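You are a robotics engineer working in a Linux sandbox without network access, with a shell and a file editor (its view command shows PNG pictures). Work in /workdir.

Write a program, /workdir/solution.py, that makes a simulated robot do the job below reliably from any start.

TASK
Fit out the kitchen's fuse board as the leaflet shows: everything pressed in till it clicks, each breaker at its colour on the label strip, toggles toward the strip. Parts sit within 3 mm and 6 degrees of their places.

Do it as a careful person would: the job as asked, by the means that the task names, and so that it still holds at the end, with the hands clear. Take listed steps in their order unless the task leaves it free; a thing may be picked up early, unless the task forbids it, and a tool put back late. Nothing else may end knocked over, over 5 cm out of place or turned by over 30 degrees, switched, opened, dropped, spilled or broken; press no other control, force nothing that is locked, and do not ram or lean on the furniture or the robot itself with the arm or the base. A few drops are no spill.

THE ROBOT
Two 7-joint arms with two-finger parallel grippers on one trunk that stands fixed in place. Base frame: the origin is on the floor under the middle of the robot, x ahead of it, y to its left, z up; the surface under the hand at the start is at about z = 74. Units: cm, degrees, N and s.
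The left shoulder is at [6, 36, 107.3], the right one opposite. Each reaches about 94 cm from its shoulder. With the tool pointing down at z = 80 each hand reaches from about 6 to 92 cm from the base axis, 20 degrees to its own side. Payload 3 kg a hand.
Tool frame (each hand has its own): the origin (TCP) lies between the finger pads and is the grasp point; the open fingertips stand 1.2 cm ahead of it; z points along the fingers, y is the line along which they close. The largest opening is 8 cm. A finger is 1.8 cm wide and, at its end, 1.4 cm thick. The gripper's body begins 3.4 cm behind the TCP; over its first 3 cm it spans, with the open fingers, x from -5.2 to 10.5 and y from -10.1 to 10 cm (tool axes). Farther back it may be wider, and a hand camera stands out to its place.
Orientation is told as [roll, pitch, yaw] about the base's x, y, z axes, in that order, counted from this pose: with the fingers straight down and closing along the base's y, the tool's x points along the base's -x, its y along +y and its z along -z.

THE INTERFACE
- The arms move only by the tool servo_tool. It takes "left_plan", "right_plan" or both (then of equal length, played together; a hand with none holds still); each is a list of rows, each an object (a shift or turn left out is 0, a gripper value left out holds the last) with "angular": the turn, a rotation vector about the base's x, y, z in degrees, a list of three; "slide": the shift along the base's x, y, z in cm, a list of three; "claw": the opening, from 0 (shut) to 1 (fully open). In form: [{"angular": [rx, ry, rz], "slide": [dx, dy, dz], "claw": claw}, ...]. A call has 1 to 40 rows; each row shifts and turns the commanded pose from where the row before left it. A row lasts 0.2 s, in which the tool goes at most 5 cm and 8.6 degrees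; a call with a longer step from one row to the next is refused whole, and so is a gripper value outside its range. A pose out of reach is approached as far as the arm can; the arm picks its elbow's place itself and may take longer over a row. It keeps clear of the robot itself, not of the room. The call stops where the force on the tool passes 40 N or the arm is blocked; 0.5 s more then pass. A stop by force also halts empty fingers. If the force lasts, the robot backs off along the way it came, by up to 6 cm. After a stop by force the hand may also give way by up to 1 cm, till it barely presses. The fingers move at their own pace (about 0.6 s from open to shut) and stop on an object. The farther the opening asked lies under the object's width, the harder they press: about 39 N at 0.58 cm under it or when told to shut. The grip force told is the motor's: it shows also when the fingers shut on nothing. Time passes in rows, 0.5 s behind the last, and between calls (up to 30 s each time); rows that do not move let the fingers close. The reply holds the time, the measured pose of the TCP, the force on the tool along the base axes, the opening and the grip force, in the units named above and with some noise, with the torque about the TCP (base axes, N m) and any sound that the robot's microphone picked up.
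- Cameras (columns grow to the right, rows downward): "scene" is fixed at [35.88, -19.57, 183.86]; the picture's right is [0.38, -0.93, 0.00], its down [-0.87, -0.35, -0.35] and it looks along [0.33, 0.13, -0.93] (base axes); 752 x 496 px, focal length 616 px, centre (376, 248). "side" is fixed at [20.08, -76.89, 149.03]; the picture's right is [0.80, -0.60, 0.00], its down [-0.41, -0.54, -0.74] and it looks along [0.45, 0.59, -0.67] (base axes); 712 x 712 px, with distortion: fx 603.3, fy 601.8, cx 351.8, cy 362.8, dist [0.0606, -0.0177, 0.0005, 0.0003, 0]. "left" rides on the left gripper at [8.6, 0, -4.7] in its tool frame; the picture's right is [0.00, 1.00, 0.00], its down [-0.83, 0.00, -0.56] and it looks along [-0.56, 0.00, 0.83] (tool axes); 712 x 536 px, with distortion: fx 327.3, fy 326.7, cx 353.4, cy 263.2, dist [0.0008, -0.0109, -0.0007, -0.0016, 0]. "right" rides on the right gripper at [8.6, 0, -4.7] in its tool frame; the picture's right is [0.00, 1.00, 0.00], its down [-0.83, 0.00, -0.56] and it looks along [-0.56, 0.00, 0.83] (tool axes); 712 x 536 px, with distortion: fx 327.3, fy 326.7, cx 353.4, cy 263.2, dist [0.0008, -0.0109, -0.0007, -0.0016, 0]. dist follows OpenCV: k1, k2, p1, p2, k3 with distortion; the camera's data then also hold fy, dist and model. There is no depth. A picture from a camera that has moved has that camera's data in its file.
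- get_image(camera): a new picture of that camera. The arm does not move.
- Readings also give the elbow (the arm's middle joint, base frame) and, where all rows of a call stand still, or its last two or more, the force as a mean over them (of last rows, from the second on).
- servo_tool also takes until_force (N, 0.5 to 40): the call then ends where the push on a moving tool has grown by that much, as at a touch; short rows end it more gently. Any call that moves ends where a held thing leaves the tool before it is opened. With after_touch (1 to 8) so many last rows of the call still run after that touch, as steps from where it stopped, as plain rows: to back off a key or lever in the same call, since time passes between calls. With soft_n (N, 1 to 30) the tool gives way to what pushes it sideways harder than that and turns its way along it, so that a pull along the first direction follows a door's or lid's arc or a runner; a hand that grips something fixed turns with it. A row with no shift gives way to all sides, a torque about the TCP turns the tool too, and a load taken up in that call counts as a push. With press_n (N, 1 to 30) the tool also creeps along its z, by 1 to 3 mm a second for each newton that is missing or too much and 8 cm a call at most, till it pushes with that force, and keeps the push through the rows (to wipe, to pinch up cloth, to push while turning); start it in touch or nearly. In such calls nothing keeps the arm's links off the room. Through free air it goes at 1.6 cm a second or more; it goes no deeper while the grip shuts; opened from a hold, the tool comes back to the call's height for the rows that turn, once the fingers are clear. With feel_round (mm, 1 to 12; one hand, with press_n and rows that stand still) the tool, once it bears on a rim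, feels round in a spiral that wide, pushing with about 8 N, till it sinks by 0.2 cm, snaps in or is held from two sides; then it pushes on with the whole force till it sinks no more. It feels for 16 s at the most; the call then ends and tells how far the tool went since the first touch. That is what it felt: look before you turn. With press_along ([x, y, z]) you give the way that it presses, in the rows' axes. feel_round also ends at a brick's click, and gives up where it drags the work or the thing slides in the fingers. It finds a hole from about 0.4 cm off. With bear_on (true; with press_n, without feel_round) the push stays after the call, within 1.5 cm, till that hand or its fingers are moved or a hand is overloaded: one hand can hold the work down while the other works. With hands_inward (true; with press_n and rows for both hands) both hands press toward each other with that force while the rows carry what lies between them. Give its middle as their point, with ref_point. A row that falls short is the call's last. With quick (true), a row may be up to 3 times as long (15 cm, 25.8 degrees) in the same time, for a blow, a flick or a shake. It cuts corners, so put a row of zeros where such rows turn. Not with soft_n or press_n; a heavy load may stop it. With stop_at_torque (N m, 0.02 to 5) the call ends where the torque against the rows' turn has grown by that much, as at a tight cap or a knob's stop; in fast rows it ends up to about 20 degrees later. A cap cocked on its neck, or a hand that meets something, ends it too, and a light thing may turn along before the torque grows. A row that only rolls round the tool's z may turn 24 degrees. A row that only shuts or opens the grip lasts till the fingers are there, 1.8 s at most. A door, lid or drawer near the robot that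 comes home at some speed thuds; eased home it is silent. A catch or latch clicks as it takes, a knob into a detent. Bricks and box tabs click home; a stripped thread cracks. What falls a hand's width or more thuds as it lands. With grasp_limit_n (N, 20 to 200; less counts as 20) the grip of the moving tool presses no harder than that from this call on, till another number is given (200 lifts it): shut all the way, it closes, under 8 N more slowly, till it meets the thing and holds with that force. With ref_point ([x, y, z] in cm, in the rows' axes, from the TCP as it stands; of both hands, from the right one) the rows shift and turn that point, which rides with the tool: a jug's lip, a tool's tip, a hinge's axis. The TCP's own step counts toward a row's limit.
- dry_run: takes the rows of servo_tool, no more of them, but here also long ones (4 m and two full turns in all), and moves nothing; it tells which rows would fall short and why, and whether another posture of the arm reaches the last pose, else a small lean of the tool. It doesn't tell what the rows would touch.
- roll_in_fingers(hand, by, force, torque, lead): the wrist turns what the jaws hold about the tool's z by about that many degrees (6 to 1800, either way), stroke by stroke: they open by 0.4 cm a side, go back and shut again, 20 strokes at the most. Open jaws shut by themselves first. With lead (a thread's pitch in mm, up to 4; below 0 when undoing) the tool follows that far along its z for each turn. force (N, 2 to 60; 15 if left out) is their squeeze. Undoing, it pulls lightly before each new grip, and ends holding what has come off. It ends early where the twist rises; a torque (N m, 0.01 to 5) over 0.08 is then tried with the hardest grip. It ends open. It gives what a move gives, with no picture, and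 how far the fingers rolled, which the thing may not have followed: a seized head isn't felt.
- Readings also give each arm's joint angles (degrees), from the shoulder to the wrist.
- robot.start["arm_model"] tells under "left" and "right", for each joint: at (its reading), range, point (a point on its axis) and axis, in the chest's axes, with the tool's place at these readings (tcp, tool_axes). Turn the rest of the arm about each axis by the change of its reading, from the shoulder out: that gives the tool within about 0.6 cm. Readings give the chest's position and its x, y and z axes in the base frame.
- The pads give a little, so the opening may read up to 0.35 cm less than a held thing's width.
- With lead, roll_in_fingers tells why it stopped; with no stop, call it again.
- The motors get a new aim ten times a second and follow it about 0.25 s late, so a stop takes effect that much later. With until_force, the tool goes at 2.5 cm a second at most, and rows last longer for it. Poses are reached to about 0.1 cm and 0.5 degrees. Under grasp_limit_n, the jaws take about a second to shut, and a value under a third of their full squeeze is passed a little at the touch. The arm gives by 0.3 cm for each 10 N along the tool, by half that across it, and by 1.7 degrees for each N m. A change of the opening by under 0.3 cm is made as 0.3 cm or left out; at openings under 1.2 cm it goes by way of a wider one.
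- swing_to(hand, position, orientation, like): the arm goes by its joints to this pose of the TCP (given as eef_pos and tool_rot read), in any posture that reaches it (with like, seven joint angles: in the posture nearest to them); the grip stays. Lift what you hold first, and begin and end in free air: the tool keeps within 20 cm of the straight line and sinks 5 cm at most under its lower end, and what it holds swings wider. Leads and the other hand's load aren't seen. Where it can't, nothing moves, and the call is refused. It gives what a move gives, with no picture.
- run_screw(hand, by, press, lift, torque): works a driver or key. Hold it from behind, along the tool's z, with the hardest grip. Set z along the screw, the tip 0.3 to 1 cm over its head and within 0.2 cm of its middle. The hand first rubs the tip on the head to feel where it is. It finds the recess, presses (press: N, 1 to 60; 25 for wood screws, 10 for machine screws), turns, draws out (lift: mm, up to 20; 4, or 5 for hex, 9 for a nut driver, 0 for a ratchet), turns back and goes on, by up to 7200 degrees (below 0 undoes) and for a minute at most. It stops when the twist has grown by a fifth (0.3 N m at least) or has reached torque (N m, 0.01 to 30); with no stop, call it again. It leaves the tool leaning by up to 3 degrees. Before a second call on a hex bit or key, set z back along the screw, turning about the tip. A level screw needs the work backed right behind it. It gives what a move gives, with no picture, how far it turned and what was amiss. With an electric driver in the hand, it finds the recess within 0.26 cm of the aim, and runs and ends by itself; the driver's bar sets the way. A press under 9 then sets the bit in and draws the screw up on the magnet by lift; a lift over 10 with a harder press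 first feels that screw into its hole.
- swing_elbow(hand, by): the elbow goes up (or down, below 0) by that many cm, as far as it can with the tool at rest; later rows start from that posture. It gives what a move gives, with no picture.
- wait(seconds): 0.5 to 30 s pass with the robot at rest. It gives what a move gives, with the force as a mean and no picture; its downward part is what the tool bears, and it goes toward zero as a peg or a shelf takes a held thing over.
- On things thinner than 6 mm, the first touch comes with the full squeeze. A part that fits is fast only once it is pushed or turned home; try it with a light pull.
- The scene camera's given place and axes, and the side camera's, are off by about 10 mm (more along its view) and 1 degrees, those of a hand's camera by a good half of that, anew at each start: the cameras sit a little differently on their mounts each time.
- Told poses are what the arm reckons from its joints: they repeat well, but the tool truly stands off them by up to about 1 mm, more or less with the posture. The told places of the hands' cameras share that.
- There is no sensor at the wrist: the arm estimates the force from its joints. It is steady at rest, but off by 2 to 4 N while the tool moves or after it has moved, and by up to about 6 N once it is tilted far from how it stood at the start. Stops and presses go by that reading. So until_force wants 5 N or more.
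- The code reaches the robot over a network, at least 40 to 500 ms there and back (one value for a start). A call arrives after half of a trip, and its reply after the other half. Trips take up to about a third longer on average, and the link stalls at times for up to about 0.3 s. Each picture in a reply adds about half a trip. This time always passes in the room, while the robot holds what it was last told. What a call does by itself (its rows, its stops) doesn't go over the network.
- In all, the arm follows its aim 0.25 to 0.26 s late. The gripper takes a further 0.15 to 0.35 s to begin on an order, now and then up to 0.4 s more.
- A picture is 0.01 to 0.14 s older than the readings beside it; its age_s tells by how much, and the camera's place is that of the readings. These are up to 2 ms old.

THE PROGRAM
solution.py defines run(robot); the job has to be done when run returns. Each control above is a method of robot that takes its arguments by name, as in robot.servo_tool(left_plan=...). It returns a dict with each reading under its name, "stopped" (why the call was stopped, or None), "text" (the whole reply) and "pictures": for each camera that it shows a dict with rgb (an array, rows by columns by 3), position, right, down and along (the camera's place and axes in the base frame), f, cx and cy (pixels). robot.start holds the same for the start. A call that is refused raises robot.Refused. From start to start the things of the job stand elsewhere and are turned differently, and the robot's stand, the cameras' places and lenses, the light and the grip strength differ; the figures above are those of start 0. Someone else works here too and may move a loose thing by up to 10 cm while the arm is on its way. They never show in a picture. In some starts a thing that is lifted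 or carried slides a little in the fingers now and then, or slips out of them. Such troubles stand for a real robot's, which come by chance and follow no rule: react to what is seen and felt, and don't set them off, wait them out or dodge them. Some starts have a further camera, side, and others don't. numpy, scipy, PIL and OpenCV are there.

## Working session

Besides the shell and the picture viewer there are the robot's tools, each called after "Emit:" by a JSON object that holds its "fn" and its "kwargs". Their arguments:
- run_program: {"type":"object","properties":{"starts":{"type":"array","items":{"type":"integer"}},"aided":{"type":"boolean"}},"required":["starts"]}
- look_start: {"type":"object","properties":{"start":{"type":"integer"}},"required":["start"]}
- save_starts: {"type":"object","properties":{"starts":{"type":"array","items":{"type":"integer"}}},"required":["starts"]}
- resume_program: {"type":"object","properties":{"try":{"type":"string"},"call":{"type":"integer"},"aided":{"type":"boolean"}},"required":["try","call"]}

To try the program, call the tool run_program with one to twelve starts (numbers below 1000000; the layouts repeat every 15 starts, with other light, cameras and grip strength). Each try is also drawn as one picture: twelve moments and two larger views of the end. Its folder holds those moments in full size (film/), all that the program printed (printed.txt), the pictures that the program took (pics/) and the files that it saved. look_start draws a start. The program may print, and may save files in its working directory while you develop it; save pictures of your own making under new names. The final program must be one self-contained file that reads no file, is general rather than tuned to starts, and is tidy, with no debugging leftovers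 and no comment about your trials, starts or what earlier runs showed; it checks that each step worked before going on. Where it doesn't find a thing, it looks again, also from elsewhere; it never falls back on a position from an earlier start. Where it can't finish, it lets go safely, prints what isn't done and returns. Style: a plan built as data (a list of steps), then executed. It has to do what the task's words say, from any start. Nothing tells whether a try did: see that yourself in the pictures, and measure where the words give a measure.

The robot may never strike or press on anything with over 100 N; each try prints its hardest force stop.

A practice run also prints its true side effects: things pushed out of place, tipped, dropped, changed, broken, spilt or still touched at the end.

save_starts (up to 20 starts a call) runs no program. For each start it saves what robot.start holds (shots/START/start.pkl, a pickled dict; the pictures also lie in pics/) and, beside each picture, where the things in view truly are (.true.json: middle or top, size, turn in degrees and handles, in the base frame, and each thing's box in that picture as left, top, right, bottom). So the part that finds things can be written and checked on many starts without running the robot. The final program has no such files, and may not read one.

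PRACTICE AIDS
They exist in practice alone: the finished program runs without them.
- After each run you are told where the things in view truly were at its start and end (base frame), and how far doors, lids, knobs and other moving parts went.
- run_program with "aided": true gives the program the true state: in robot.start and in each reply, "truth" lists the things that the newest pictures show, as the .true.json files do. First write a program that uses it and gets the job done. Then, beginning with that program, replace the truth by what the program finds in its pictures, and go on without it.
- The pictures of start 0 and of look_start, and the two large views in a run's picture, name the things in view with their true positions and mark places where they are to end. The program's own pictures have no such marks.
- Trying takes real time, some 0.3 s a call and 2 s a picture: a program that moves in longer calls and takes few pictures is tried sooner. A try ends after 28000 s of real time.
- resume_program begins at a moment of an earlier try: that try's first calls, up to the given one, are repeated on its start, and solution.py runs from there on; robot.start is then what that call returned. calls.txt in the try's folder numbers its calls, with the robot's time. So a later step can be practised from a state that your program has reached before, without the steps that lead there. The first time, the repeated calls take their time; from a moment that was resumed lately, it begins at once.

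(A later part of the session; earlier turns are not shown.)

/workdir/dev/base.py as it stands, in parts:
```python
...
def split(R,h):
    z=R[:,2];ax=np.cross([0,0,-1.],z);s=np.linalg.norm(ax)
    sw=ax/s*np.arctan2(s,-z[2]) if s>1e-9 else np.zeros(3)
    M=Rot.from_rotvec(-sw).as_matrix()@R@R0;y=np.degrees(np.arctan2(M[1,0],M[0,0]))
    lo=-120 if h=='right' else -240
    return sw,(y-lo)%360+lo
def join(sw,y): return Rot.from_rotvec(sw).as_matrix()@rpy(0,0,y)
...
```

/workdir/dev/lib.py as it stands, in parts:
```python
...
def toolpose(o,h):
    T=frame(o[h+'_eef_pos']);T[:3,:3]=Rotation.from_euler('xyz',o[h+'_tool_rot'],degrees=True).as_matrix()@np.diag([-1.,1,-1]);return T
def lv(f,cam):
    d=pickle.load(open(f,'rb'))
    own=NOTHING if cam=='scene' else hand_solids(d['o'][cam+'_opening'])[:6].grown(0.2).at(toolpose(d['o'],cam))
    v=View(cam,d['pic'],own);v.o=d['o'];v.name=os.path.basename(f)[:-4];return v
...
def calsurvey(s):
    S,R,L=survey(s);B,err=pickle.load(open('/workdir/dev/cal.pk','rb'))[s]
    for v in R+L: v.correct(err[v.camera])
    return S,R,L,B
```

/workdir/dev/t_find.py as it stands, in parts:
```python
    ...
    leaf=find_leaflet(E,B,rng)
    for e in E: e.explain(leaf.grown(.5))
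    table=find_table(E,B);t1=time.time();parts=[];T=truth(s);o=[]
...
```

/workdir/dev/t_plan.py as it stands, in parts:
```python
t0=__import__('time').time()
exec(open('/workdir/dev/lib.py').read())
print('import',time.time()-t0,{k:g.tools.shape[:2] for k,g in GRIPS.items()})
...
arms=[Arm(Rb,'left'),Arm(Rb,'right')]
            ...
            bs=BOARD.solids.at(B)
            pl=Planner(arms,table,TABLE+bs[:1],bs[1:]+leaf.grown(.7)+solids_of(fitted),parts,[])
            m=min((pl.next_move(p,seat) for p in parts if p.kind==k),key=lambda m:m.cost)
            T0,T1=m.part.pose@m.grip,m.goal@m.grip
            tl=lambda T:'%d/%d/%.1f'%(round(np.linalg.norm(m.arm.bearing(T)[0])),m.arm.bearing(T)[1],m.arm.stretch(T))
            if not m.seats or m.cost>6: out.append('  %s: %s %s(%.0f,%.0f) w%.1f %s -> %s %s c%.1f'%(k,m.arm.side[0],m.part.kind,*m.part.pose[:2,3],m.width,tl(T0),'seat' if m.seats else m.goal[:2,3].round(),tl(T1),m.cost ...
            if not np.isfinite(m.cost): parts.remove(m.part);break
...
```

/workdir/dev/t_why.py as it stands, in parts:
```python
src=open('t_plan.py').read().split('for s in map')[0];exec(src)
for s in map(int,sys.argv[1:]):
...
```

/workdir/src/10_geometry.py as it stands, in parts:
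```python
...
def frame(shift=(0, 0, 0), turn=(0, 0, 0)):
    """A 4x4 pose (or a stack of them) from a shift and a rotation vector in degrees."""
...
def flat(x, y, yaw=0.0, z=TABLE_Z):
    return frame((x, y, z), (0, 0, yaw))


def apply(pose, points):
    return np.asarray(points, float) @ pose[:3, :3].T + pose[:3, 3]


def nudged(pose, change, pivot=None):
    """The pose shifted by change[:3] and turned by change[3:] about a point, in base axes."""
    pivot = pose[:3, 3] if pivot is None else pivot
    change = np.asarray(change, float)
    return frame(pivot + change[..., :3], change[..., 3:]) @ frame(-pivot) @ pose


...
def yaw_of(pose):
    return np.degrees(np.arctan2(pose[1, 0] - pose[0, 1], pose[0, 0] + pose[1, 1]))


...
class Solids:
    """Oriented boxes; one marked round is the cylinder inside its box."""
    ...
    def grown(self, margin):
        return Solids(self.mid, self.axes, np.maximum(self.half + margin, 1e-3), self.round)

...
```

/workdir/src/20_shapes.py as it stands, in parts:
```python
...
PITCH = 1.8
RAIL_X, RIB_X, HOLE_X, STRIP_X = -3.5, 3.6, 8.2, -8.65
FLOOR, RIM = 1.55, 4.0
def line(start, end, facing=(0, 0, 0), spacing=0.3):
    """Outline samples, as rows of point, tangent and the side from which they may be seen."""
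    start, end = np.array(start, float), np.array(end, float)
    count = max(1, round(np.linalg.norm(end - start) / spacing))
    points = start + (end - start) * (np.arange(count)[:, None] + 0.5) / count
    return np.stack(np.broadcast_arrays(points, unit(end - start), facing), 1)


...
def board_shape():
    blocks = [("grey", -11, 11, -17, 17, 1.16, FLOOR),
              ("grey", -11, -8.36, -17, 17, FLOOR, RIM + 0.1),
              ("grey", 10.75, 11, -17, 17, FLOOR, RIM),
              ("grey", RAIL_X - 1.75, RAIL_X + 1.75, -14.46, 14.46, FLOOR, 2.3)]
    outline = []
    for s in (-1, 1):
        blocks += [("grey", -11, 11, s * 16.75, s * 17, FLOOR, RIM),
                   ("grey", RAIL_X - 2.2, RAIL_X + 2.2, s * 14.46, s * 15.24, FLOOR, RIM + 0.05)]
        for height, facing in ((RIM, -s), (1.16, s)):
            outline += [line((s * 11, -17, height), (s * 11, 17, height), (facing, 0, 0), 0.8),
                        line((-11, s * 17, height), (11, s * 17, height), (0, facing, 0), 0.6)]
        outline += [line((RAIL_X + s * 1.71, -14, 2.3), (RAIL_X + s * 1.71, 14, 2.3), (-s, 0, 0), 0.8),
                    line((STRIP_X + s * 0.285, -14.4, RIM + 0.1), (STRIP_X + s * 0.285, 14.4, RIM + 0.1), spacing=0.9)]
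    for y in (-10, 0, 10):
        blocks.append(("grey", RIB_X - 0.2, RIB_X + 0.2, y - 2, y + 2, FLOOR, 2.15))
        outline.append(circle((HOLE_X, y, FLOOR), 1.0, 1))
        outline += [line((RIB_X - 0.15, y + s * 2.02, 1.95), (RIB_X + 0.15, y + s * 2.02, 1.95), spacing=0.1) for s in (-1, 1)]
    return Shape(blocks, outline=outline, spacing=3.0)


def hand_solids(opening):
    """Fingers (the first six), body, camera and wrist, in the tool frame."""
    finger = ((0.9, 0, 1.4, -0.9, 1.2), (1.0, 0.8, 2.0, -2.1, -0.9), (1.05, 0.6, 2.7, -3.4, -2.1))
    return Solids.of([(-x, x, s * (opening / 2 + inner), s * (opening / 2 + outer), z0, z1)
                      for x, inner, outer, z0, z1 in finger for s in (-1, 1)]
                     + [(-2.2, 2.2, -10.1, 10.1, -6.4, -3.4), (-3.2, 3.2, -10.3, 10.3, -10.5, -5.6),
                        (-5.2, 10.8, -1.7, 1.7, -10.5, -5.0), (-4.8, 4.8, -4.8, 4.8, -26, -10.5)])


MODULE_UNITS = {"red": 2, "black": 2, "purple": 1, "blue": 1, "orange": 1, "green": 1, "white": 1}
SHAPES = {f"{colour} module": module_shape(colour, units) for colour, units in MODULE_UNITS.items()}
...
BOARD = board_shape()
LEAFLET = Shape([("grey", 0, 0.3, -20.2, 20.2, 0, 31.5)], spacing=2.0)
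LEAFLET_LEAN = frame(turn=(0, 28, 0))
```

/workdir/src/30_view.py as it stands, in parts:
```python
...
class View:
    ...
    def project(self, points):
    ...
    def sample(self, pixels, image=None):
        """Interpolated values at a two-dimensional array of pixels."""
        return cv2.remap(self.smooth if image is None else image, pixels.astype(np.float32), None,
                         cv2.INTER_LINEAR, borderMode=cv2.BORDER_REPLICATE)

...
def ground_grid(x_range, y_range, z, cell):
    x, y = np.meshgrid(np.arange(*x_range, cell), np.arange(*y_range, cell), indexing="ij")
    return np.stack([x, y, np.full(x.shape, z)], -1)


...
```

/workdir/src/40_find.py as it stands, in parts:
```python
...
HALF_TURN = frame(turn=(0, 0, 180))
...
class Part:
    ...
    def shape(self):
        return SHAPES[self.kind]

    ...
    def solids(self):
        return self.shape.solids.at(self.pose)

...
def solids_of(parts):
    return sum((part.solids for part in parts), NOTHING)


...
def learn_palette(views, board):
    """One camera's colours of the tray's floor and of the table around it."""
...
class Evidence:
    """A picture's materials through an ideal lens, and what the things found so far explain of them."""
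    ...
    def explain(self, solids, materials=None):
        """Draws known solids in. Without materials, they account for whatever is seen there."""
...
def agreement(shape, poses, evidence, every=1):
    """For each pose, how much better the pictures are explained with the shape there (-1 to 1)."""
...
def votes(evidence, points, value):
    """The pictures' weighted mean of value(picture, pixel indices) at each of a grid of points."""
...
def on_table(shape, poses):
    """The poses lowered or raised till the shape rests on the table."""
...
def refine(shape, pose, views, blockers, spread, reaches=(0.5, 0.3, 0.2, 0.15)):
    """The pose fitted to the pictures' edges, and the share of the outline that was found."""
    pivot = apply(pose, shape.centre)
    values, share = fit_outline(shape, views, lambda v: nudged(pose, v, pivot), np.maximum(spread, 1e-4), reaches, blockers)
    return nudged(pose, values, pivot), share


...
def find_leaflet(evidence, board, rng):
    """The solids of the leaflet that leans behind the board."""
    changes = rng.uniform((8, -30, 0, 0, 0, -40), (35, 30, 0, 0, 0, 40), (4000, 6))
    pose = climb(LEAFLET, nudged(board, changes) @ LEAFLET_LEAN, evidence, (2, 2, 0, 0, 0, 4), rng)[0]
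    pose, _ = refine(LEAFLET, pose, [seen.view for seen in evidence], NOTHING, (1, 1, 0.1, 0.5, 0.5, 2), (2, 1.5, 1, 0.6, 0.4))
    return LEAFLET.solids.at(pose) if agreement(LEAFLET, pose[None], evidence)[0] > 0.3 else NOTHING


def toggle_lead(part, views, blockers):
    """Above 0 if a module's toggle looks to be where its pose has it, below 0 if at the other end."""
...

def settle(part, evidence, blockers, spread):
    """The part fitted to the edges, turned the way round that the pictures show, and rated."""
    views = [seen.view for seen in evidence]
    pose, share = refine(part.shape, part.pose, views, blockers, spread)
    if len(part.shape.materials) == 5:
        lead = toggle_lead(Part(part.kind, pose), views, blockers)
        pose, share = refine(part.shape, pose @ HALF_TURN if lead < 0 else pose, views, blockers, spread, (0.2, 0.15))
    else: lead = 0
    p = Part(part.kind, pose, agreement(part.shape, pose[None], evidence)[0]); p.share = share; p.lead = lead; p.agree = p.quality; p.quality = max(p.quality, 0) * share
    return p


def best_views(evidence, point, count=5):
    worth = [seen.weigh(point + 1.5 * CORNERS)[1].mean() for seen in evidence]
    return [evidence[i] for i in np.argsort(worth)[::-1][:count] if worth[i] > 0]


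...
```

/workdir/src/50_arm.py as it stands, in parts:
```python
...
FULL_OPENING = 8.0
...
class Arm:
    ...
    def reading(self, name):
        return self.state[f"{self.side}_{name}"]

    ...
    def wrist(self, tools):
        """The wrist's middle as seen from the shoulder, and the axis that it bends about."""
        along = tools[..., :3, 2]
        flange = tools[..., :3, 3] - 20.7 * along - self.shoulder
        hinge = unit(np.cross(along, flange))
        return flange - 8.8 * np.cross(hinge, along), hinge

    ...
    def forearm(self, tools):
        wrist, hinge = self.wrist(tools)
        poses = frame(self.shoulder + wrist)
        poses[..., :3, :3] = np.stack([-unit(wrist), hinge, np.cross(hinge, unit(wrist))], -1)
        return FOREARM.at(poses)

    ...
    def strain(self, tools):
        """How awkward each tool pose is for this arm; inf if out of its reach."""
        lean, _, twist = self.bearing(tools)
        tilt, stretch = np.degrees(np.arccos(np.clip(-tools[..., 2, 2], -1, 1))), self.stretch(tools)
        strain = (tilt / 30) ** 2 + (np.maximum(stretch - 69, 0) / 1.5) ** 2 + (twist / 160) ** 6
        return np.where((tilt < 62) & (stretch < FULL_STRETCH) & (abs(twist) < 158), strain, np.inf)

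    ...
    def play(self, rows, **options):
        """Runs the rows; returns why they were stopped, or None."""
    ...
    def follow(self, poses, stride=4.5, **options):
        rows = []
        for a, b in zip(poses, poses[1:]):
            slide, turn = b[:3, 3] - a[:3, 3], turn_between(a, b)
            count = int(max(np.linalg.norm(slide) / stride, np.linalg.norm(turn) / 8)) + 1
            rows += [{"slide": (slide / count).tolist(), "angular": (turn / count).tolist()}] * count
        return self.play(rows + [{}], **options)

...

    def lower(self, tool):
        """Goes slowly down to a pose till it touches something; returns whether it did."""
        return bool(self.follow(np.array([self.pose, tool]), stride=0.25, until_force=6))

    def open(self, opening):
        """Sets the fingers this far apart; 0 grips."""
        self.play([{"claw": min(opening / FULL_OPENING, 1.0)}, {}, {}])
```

```bash
cd /workdir; python3 - <<'E'
p='src/20_shapes.py';s=open(p).read()
a=s.index('def hand_solids');b=s.index('MODULE_UNITS =')
s=s[:a]+'''def hand_at(tools, opening, closing_to=None):
    """The hand's solids at each tool pose. With closing_to, the fingers also fill their way to that opening."""
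    hands = HAND.at(tools)
    closing_to = opening if closing_to is None else closing_to
    middle, travel = (np.broadcast_to(a, tools.shape[:-2]).ravel() for a in (opening + closing_to, opening - closing_to))
    hands.mid += hands.axes[..., 1] * np.outer(middle / 4, FINGER_SIDES).reshape(-1, 1)
    hands.half[:, 1] += np.outer(travel / 4, abs(FINGER_SIDES)).ravel()
    return hands


# In the tool frame: three pieces of each shut finger, then the body, its upper part, the camera and the wrist.
HAND = Solids.of([(-x, x, side * inner, side * outer, z0, z1) for x, inner, outer, z0, z1 in
                  ((0.9, 0, 1.4, -0.9, 1.2), (1.0, 0.8, 2.0, -2.1, -0.9), (1.05, 0.6, 2.7, -3.4, -2.1)) for side in (-1, 1)]
                 + [(-2.2, 2.2, -10.1, 10.1, -6.4, -3.4), (-3.2, 3.2, -10.3, 10.3, -10.5, -5.6),
                    (-5.2, 10.8, -1.7, 1.7, -10.5, -5.0), (-4.8, 4.8, -4.8, 4.8, -26, -10.5)])
FINGER_SIDES = np.sign(HAND.mid[:, 1])
'''+s[b:]
open(p,'w').write(s)
p='dev/lib.py';s=open(p).read()
s=s.replace("hand_solids(d['o'][cam+'_opening'])[:6].grown(0.2).at(toolpose(d['o'],cam))","hand_at(toolpose(d['o'],cam),d['o'][cam+'_opening'])[:6].grown(0.2)")
open(p,'w').write(s)
E
cat > src/60_grasp.py <<'E'

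# --------------------------------------------------------- choosing a grip

TABLE = Solids.of([(0, 200, -200, 200, TABLE_Z - 5, TABLE_Z)])
EXTRA_MOVE = 6.0


def grips_on(axis, span):
    """Tool poses that close along one axis of a box from all round it, the fingertips just inside its far faces."""
    box, closing = Solids.of(span), np.eye(3)[axis]
    start = np.eye(4)
    start[:3, 1:3] = np.c_[closing, UP if axis < 2 else (0, 1, 0)]
    start[:3, 0] = np.cross(start[:3, 1], start[:3, 2])
    tools = frame(turn=np.outer(np.arange(0, 360, 5), closing)) @ start @ np.array([[np.eye(4)], [HALF_TURN]])
    across, along = tools[..., :3, 0], tools[..., :3, 2]
    depth = box.half - 1.2 * abs(along) - 0.9 * abs(across)
    tools[..., :3, 3] = box.mid + np.sign(along) * depth * (abs(along) > 0.45)
    return tools.reshape(-1, 4, 4)


def handles_of(kind):
    """Where the pads can bear on a part, as rows of closing axis, box and how much less it is liked."""
    if kind == "grommet":
        return [(1, (-1.3, 1.3, -1.49, 1.49, 0.87, 1.45), 0.5), (1, (-0.9, 0.9, -1.49, 1.49, 0.3, 1.45), 0)]
    if kind.endswith("bar"):
        return ([(1, (-x, x, -3.5, 3.5, z, 1.9), cost) for x, z, cost in ((1.3, 0.3, 0), (0.5, 0.3, 1), (1.3, 0.85, 2))]
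                + [(0, (-0.7, 0.7, y - 1.3, y + 1.3, z, 1.9), cost + abs(y))
                   for y in (-2.5, 0, 2.5) for z, cost in ((0.3, 0.5), (0.85, 2))]
                + [(2, (-0.5, 0.5, -1.3, 1.3, 0, 2.33), 2)])
    side = SHAPES[kind].solids.half[0, 1]
    inner = (0.2 - side, side - 0.2)
    return ([(0, (-2.25, 2.25, -1.7, 1.1, 4.8, 6.6), 0), (0, (-2.25, 2.25, *inner, 4.8, 6.6), 0.5),
             (2, (-0.4, 1.6, *inner, 0.4, 6.6), 2)]
            + [(1, (-1.3, 1.3, -side, side, z, 6.6), cost) for z, cost in ((3.4, 0.3), (4.6, 1))]
            + [(1, (x - 1.3, x + 1.3, -side, side, 0.4, 3.4), 2) for x in (-2.3, 2.3)]
            + [(2, (x - 1.0, x + 1.0, *inner, 0, 4.62), 3) for x in (-3.4, 3.4)])


class Grips:
    """The ways to hold one kind of part, as tool poses in its frame by turn and grip.

    A grommet can be held at any turn. A bar can be taken askew, since the closing jaws straighten it."""

    def __init__(self, kind):
        found = []
        for axis, span, cost in handles_of(kind):
            tools, width = grips_on(axis, span), span[2 * axis + 1] - span[2 * axis]
            gaps = hand_at(tools, width + 1.0).gaps(SHAPES[kind].solids, 1).reshape(len(tools), -1)
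            found += [(tool, width, cost, i % 3 == 0) for i, tool in enumerate(tools)
                      if gaps[i, :6].min() > 0.1 and gaps[i, 6:].min() > 0.4]
        tools, self.widths, costs, self.common = map(np.array, zip(*found))
        turns = np.array({"grommet": range(0, 360, 15), "bar": (0, -15, 15, -30, 30, -45, 45, -60, 60),
                          "module": (0,)}[kind.split()[-1]], float)[:, None]
        skews = abs(turns) * kind.endswith("bar")
        self.tools = nudged(tools, turns[..., None] * (0, 0, 0, 0, 0, 1), tools[:, :3, 3] * kind.endswith("bar"))
        self.openings = np.minimum(self.widths + 1.6 + 3 * np.tan(np.radians(skews)), FULL_OPENING)
        self.costs = np.where((skews > 0) & (self.widths > 2), np.inf, costs + 2 * (skews > 0) + (skews / 20) ** 2)
        self.askew = skews[:, 0] > 0


GRIPS = {kind: Grips(kind) for kind in SHAPES}


@dataclass
class Move:
    """One arm takes a part and brings it to a goal, which is its seat or a stop on the table."""
    arm: Arm
    part: Part
    choice: int
    approach: np.ndarray
    opening: float
    grip: np.ndarray
    width: float
    goal: np.ndarray
    seats: bool
    cost: float


@dataclass
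class Planner:
    """Chooses the next move among the things as they stand; barred are rows of (arm, kind, grip) not to be used."""
    arms: list
    table: tuple
    ground: Solids
    fixed: Solids
    parts: list
    barred: list

    def obstacles(self, *without):
        return self.fixed + solids_of(part for part in self.parts if part not in without)

    def crowding(self, solids, obstacles):
        gaps = solids.gaps(obstacles, 0.9)
        return np.where((gaps < 0.15) | (solids.gaps(self.ground, 0.1) < 0.08), np.inf, (0.9 - gaps) ** 2)

    def ease(self, kind, pose, obstacles, taking=False, wanted=True):
        """The cost of holding a part at a pose, by arm, turn and grip."""
        grips = GRIPS[kind]
        tools = pose @ grips.tools
        costs = np.full((len(self.arms), *grips.costs.shape), np.inf)
        live = np.isfinite(grips.costs) & wanted & (~grips.askew[:, None] | (taking and pose[2, 2] > 0.99))
        live &= tools[..., 2, 2] < -0.4
        costs[:, live] = np.array([arm.strain(tools[live]) for arm in self.arms]) + grips.costs[live] / 2
        live = np.isfinite(costs).any(0)
        hands = hand_at(tools[live], grips.openings[live], np.broadcast_to(grips.widths, live.shape)[live])
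        hands = hands.grown(np.tile(0.2 * (FINGER_SIDES == 0), live.sum())[:, None])
        costs[:, live] += self.crowding(hands, obstacles).reshape(-1, len(HAND)).sum(1)
        for arm, arm_costs in zip(self.arms, costs):
            live = np.isfinite(arm_costs)
            arm_costs[live] += self.crowding(arm.forearm(tools[live]), obstacles)
            arm_costs[:, [row[2] for row in self.barred if row[:2] == (arm, kind)]] = np.inf
        return costs

    def able(self, costs):
        return [arm for arm, arm_costs in zip(self.arms, costs) if np.isfinite(arm_costs).any()] or self.arms

    def spots(self, part, obstacles, arm_sets, avoid):
        """Roomy places on the table within easy reach of one arm of each set, and what each costs."""
        points, margin = self.table[0][::3, ::3].reshape(-1, 3), self.table[1][::3, ::3].ravel()
        points, margin = points[margin > 4], margin[margin > 4]
        room = Solids.of([(0, 0, 0, 0, 0, 5)]).at(frame(points)).gaps(obstacles, 9)
        costs = (9 - room) ** 2 / 16 + np.maximum(9 - margin, 0) ** 2 / 8 + np.linalg.norm(points - part.centre, axis=1) / 25
        if avoid is not None:
            costs += np.maximum(20 - np.linalg.norm(points - avoid, axis=1), 0)
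        reach = [np.min([np.hypot(*(points - arm.shoulder).T[:2]) for arm in arms], 0) for arms in arm_sets]
        merit, chosen = costs + (np.maximum(np.array(reach) - 76, 0) ** 2).sum(0) / 12, []
        for _ in range(10):
            chosen.append(merit.argmin())
            merit[np.linalg.norm(points - points[chosen[-1]], axis=1) < 4] = np.inf
        return zip(points[chosen], costs[chosen])

    def stops(self, part, ends, avoid=None):
        """Poses on the table, with the cost of holding the part there, that suit the grips used at the ends."""
        obstacles, lying = self.obstacles(part), not part.standing
        wanted = GRIPS[part.kind].common & lying
        for costs in ends:
            wanted[np.argsort(costs.min((0, 1)))[:25]] = True
        rests = RESTS[[0] + lying * {"grommet": [3], "bar": [3, 4], "module": [1, 2]}[part.kind.split()[-1]]]
        turned = (frame(turn=np.outer(np.arange(0, 360, 30), UP))[:, None] @ rests).reshape(-1, 4, 4)
        stops = []
        for point, cost in self.spots(part, obstacles, map(self.able, ends), avoid):
            poses = turned[np.r_[0, np.flatnonzero(turned[:, 2, 2] < 0.5)]] if part.kind == "grommet" else turned
            poses = on_table(part.shape, frame(point - poses[:, :3, :3] @ part.shape.centre) @ poses)
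            stops += [(pose, self.ease(part.kind, pose, obstacles, wanted=wanted) + cost / 2) for pose in poses
                      if part.shape.solids.at(pose).gaps(obstacles, 1).min() >= 1]
        return stops

    def cheapest(self, part, taking, goals, seat=None):
        """The best move, given the cost of taking the part and pairs of (pose, cost of leaving it there)."""
        grips = GRIPS[part.kind]
        totals = np.array([costs.min(1) for _, costs in goals]) + taking.min(1)
        goal, arm, choice = np.unravel_index(totals.argmin(), totals.shape)
        pose, leaving = goals[goal]
        here, there = ((costs[arm, :, choice].argmin(), choice) for costs in (taking, leaving))
        return Move(self.arms[arm], part, choice, grips.tools[here], grips.openings[here], grips.tools[there],
                    grips.widths[choice], pose, pose is seat, totals.min())

    def taking(self, part, *without):
        return self.ease(part.kind, part.pose, self.obstacles(part, *without), taking=True)

    def clear_away(self, blocker, place):
        """The move that takes a part out of the way of a place."""
        taking = self.taking(blocker)
        return self.cheapest(blocker, taking, [(blocker.pose, taking + np.inf)] + self.stops(blocker, [taking], place))

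    def next_move(self, part, seat):
        """The first move of the easiest way to seat a part: direct, by way of stops, or with neighbours moved first."""
        taking, seating = self.taking(part), 1.5 * self.ease(part.kind, seat, self.obstacles(part))
        goals = [(seat, seating)]
        best = self.cheapest(part, taking, goals, seat)
        if best.cost < 2 * EXTRA_MOVE:
            return best
        freely = self.taking(part, *self.parts)
        stops = self.stops(part, [np.minimum(taking, freely + 2 * EXTRA_MOVE), seating])
        for _ in range(3):
            onward = np.min([costs.min(1) for _, costs in goals], 0)
            goals[1:] = [(pose, costs + (costs.min(1) + onward).min() + EXTRA_MOVE) for pose, costs in stops]
        best, least = self.cheapest(part, taking, goals, seat), self.cheapest(part, freely, goals).cost
        others = sorted((p for p in self.parts if p is not part), key=lambda p: np.linalg.norm(p.centre - part.centre))
        for blockers in itertools.chain(*(itertools.combinations(others[:6], count) for count in (1, 2, 3))):
            extra = 2 * EXTRA_MOVE * len(blockers)
            if least + extra >= best.cost:
                break
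            cost = self.cheapest(part, self.taking(part, *blockers), goals).cost + extra
            if cost < best.cost:
                first = min((self.clear_away(blocker, part.centre) for blocker in blockers), key=lambda move: move.cost)
                if np.isfinite(first.cost):
                    best, best.cost = first, cost
        return best
E
cd dev; python3 - <<'E'
s=open('t_plan.py').read()
s=s.replace("m.part.pose@m.grip,m.goal@m.grip","m.part.pose@m.approach,m.goal@m.grip").replace("w%.1f %s","w%.1f/%.1f %s").replace("m.width,tl","m.width,m.opening,tl").replace("if not m.seats or m.cost>6:","if m.cost>14 or m.part.kind!=k:").replace("leaf.grown(.7)","leaf.grown(.5)")
open('t_plan.py','w').write(s)
E
(python3 t_plan.py 30 31 32 33 34 35 36 > /tmp/a.txt 2>&1 &  python3 t_plan.py 37 38 39 40 41 42 43 > /tmp/b.txt 2>&1; wait); cat /tmp/a.txt /tmp/b.txt | cut -c1-150 | head -90
```

```text
import 0.9370479583740234 {'red module': (1, 458), 'black module': (1, 458), 'purple module': (1, 528), 'blue module': (1, 528), 'orange module': (1, 
30 t 9.8
  green bar: r green bar(94,-38) w7.0/8.0 35/171/71.3 -> [ 74. -70.] 35/90/65.0 c15.5
  blue bar: l blue bar(88,12) w1.4/8.0 25/-182/71.1 -> [59. -9.] 25/-180/57.1 c20.5
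31 t 10.0

32 t 11.4
  blue bar: l blue bar(94,22) w1.4/4.7 30/-23/71.5 -> [ 60. -17.] 30/-30/57.6 c21.5
  blue bar: l orange module(74,14) w4.5/6.1 0/-53/63.3 -> [75. 33.] 0/-60/60.3 c24.5
33 t 8.4
  blue bar: l blue bar(89,13) w7.0/8.0 25/-187/71.6 -> [60. -6.] 25/-150/58.1 c15.9
34 t 8.3
  blue bar: l blue bar(82,9) w1.4/6.0 5/-211/71.2 -> [59. -3.] 5/30/59.0 c19.9
35 t 10.8
  green bar: r green bar(89,-33) w1.4/8.0 15/163/71.4 -> seat 15/89/71.1 c16.3
  blue bar: l orange module(79,14) w4.5/6.1 0/-80/67.7 -> [82. 37.] 0/-29/67.8 c35.8
  blue bar: l blue bar(91,11) w1.4/6.0 30/-24/71.4 -> [ 59. -14.] 30/-30/55.4 c23.8
36 t 9.6
  blue bar: l blue bar(91,18) w7.0/8.0 35/-190/70.6 -> [ 60. -15.] 35/-180/60.1 c14.3
import 0.9432158470153809 {'red module': (1, 458), 'black module': (1, 458), 'purple module': (1, 528), 'blue module': (1, 528), 'orange module': (1, 
37 t 8.2
  blue bar: l blue bar(87,9) w1.4/4.7 20/-209/71.8 -> [ 60. -10.] 20/-180/58.9 c18.8
38 t 10.9
  blue bar: l red module(75,3) w4.5/6.1 0/-85/68.0 -> [79. 27.] 0/-60/65.3 c30.4
  blue bar: l blue bar(82,7) w1.4/6.0 10/-213/70.5 -> [ 60. -14.] 10/-90/67.5 c16.6
39 t 33.6
  grommet: l green module(73,18) w4.5/6.1 0/-73/61.3 -> [79. 30.] 0/-60/65.0 c25.8
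  grommet: l red module(73,5) w4.5/6.1 0/-112/65.3 -> [73. 38.] 0/-30/58.9 c13.8
  blue bar: l blue bar(93,21) w7.0/8.0 35/-164/71.5 -> [ 60. -13.] 35/-180/58.4 c16.6
  blue bar: l blue bar(86,6) w1.4/6.0 25/-198/70.6 -> [72.  6.] 25/-180/58.1 c19.1
40 t 15.4
  blue bar: l orange module(79,11) w4.5/6.1 0/-105/68.8 -> [81. 28.] 0/-60/66.6 c21.9
41 t 10.8
  blue bar: l red module(79,6) w4.5/6.1 5/-75/69.4 -> [82. 30.] 5/-60/67.0 c30.1
  blue bar: l blue bar(86,6) w1.4/6.0 30/-51/70.7 -> [ 60. -12.] 30/-30/56.9 c18.1
42 t 8.4
  grommet: l grommet(84,19) w3.0/4.6 0/-138/71.7 -> [59. -4.] 0/-149/59.2 c14.0
  blue bar: l blue bar(84,7) w1.4/6.0 15/-207/70.7 -> [ 59. -13.] 15/-90/68.6 c17.5
43 t 3.4
  blue bar: l blue bar(90,16) w7.0/8.0 25/-193/71.7 -> [59. -6.] 25/-180/55.3 c17.2
```

```bash
cd /workdir; df -h . | tail -1; python3 - <<'E'
p='src/50_arm.py';s=open(p).read()
s=s.replace("strain = (tilt / 30) ** 2 + (np.maximum(stretch - 69, 0) / 1.5) ** 2 + (twist / 160) ** 6","strain = (tilt / 30) ** 2 + np.exp(1.4 * np.minimum(stretch - 70.3, 2)) + (twist / 150) ** 8")
a=s.index('    def lower(')
s=s[:a]+'''    def lower(self, tool, stride=0.25):
        """Goes slowly down toward a pose till it touches something; returns whether it did."""
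        return bool(self.follow(np.array([self.pose, tool]), stride, until_force=6))

    def lift(self):
        """Rises clear in one row, which also takes back the give of a press."""
        self.play([{"slide": [0, 0, 4.5]}, {}])

    def press(self):
        """Presses straight down, yielding sideways; returns whether something clicked."""
        self.play([{}] * 10, press_n=30, press_along=[0, 0, -1], soft_n=3)
        return self.clicked

    def open(self, opening):
        """Sets the fingers this far apart; 0 grips."""
        self.play([{"claw": min(opening / FULL_OPENING, 1.0)}, {}, {}])

    @property
    def holding(self):
        return self.reading("finger_force") > 10 and self.reading("opening") > 0.4
'''
open(p,'w').write(s)

p='src/40_find.py';s=open(p).read()
s=s.replace('''    """The solids of the leaflet that leans behind the board."""''','''    """The solids of the leaflet that leans behind the board, and of its foot."""''')
s=s.replace('''    return LEAFLET.solids.at(pose) if agreement(LEAFLET, pose[None], evidence)[0] > 0.3 else NOTHING
''','''    if agreement(LEAFLET, pose[None], evidence)[0] < 0.3:
        return NOTHING
    return LEAFLET.solids.at(pose) + LEAFLET_FOOT.at(flat(*pose[:2, 3], yaw_of(pose)))
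''')
a=s.index('def settle');b=s.index('def best_views')
s=s[:a]+'''def settle(part, evidence, blockers, spread):
    """The part fitted to the edges, turned the way round that the pictures show, and rated."""
    views = [seen.view for seen in evidence]
    pose, _ = refine(part.shape, part.pose, views, blockers, spread)
    if part.kind.endswith("module") and part.kind != "white module":
        reverse = toggle_lead(Part(part.kind, pose), views, blockers) < 0
    else:
        reverse = pose[0, 0] < 0
    pose, share = refine(part.shape, pose @ HALF_TURN if reverse else pose, views, blockers, spread, (0.2, 0.15))
    return Part(part.kind, pose, share * agreement(part.shape, pose[None], evidence)[0])


'''+s[b:]
s+='''

def read_strip(evidence, board):
    """The colours on the label strip from left to right, each with the middle of its place; [] if unreadable."""
    places = PITCH * (7.5 - np.arange(16))
    points = apply(board, [[(STRIP_X, y + shift, RIM + 0.1) for shift in (-0.4, 0, 0.4)] for y in places])
    colours = list(MODULE_UNITS)
    chances = [votes(evidence, points, lambda seen, index: seen.chances[material].take(index)).mean(1)
               for material in (SHAPES[f"{colour} module"].materials[0] for colour in colours)]
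    seen, labels = [colours[i] for i in np.argmax(chances, 0)], []
    while seen:
        colour, units, first = seen[0], MODULE_UNITS[seen[0]], 16 - len(seen)
        if seen[:units] != [colour] * units:
            return []
        labels.append((colour, places[first:first + units].mean()))
        seen = seen[units:]
    return labels
'''
open(p,'w').write(s)

p='src/20_shapes.py';s=open(p).read()
s=s.replace('''LEAFLET_LEAN =''','''LEAFLET_FOOT = Solids.of([(0.5, 20, -20.2, 20.2, 0, 0.5)])
LEAFLET_LEAN =''')
s=s.replace('''    for y in (-10, 0, 10):
        blocks.append(''','''    outline += [line((STRIP_X - 0.2, y, RIM + 0.1), (STRIP_X + 0.2, y, RIM + 0.1), spacing=0.13)
                for y in PITCH * np.arange(-7, 9)]
    for y in (-10, 0, 10):
        blocks.append(''')
open(p,'w').write(s)
E
cat > /tmp/x.py <<'E'
exec(open('/workdir/dev/lib.py').read())
S,R,L,B=calsurvey(33)
v=R[4];g=ground_grid((-12,-7),(-16,16),RIM+.1,.025)
im=v.sample(v.project(apply(B,g)))[::-1,::-1]
v=R[6];im2=v.sample(v.project(apply(B,g)))[::-1,::-1]
im=(np.vstack([im,im2])[:,:,::-1]*255).astype(np.uint8).copy()
for k in range(-8,9):
    x=int((16-k*1.8)/.025);cv2.line(im,(x,0),(x,30),(0,0,255));cv2.line(im,(x,200),(x,230),(0,0,255))
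cv2.imwrite('/workdir/v/a.png',im)
for s in range(30,44):
    S,R,L,B=calsurvey(s)
    pal={'right':learn_palette(R,B),'left':learn_palette(L,B)}
    E=[Evidence(v,pal[v.camera]) for v in R+L]
    for e in E: e.explain(BOARD.solids.at(B),BOARD.materials)
    print(s,' '.join(c[:3] for c,y in read_strip(E,B)))
E
python3 /tmp/x.py
```

```text
/dev/vda        252G  2.4G   79G   3% /
30 red bla pur blu ora gre whi bla pur pur ora gre whi
31 red bla pur blu ora gre whi bla pur pur ora gre whi
32 red bla pur blu ora gre whi bla pur pur ora gre whi
33 red bla pur blu ora gre whi bla pur pur ora gre whi
34 red bla pur blu ora gre whi bla pur pur ora gre whi
35 red bla pur blu ora gre whi bla pur pur ora gre whi
36 red bla pur blu ora gre whi bla pur pur ora gre whi
37 red bla pur blu ora gre whi bla pur pur ora gre whi
38 red bla pur blu ora gre whi bla pur pur ora gre whi
39 red bla pur blu ora gre whi bla pur pur ora gre whi
40 red bla pur blu ora gre whi bla pur pur ora gre whi
41 red bla pur blu ora gre whi bla pur pur ora gre whi
42 red bla pur blu ora gre whi bla pur pur ora gre whi
43 red bla pur blu ora gre whi bla pur pur ora gre whi
```

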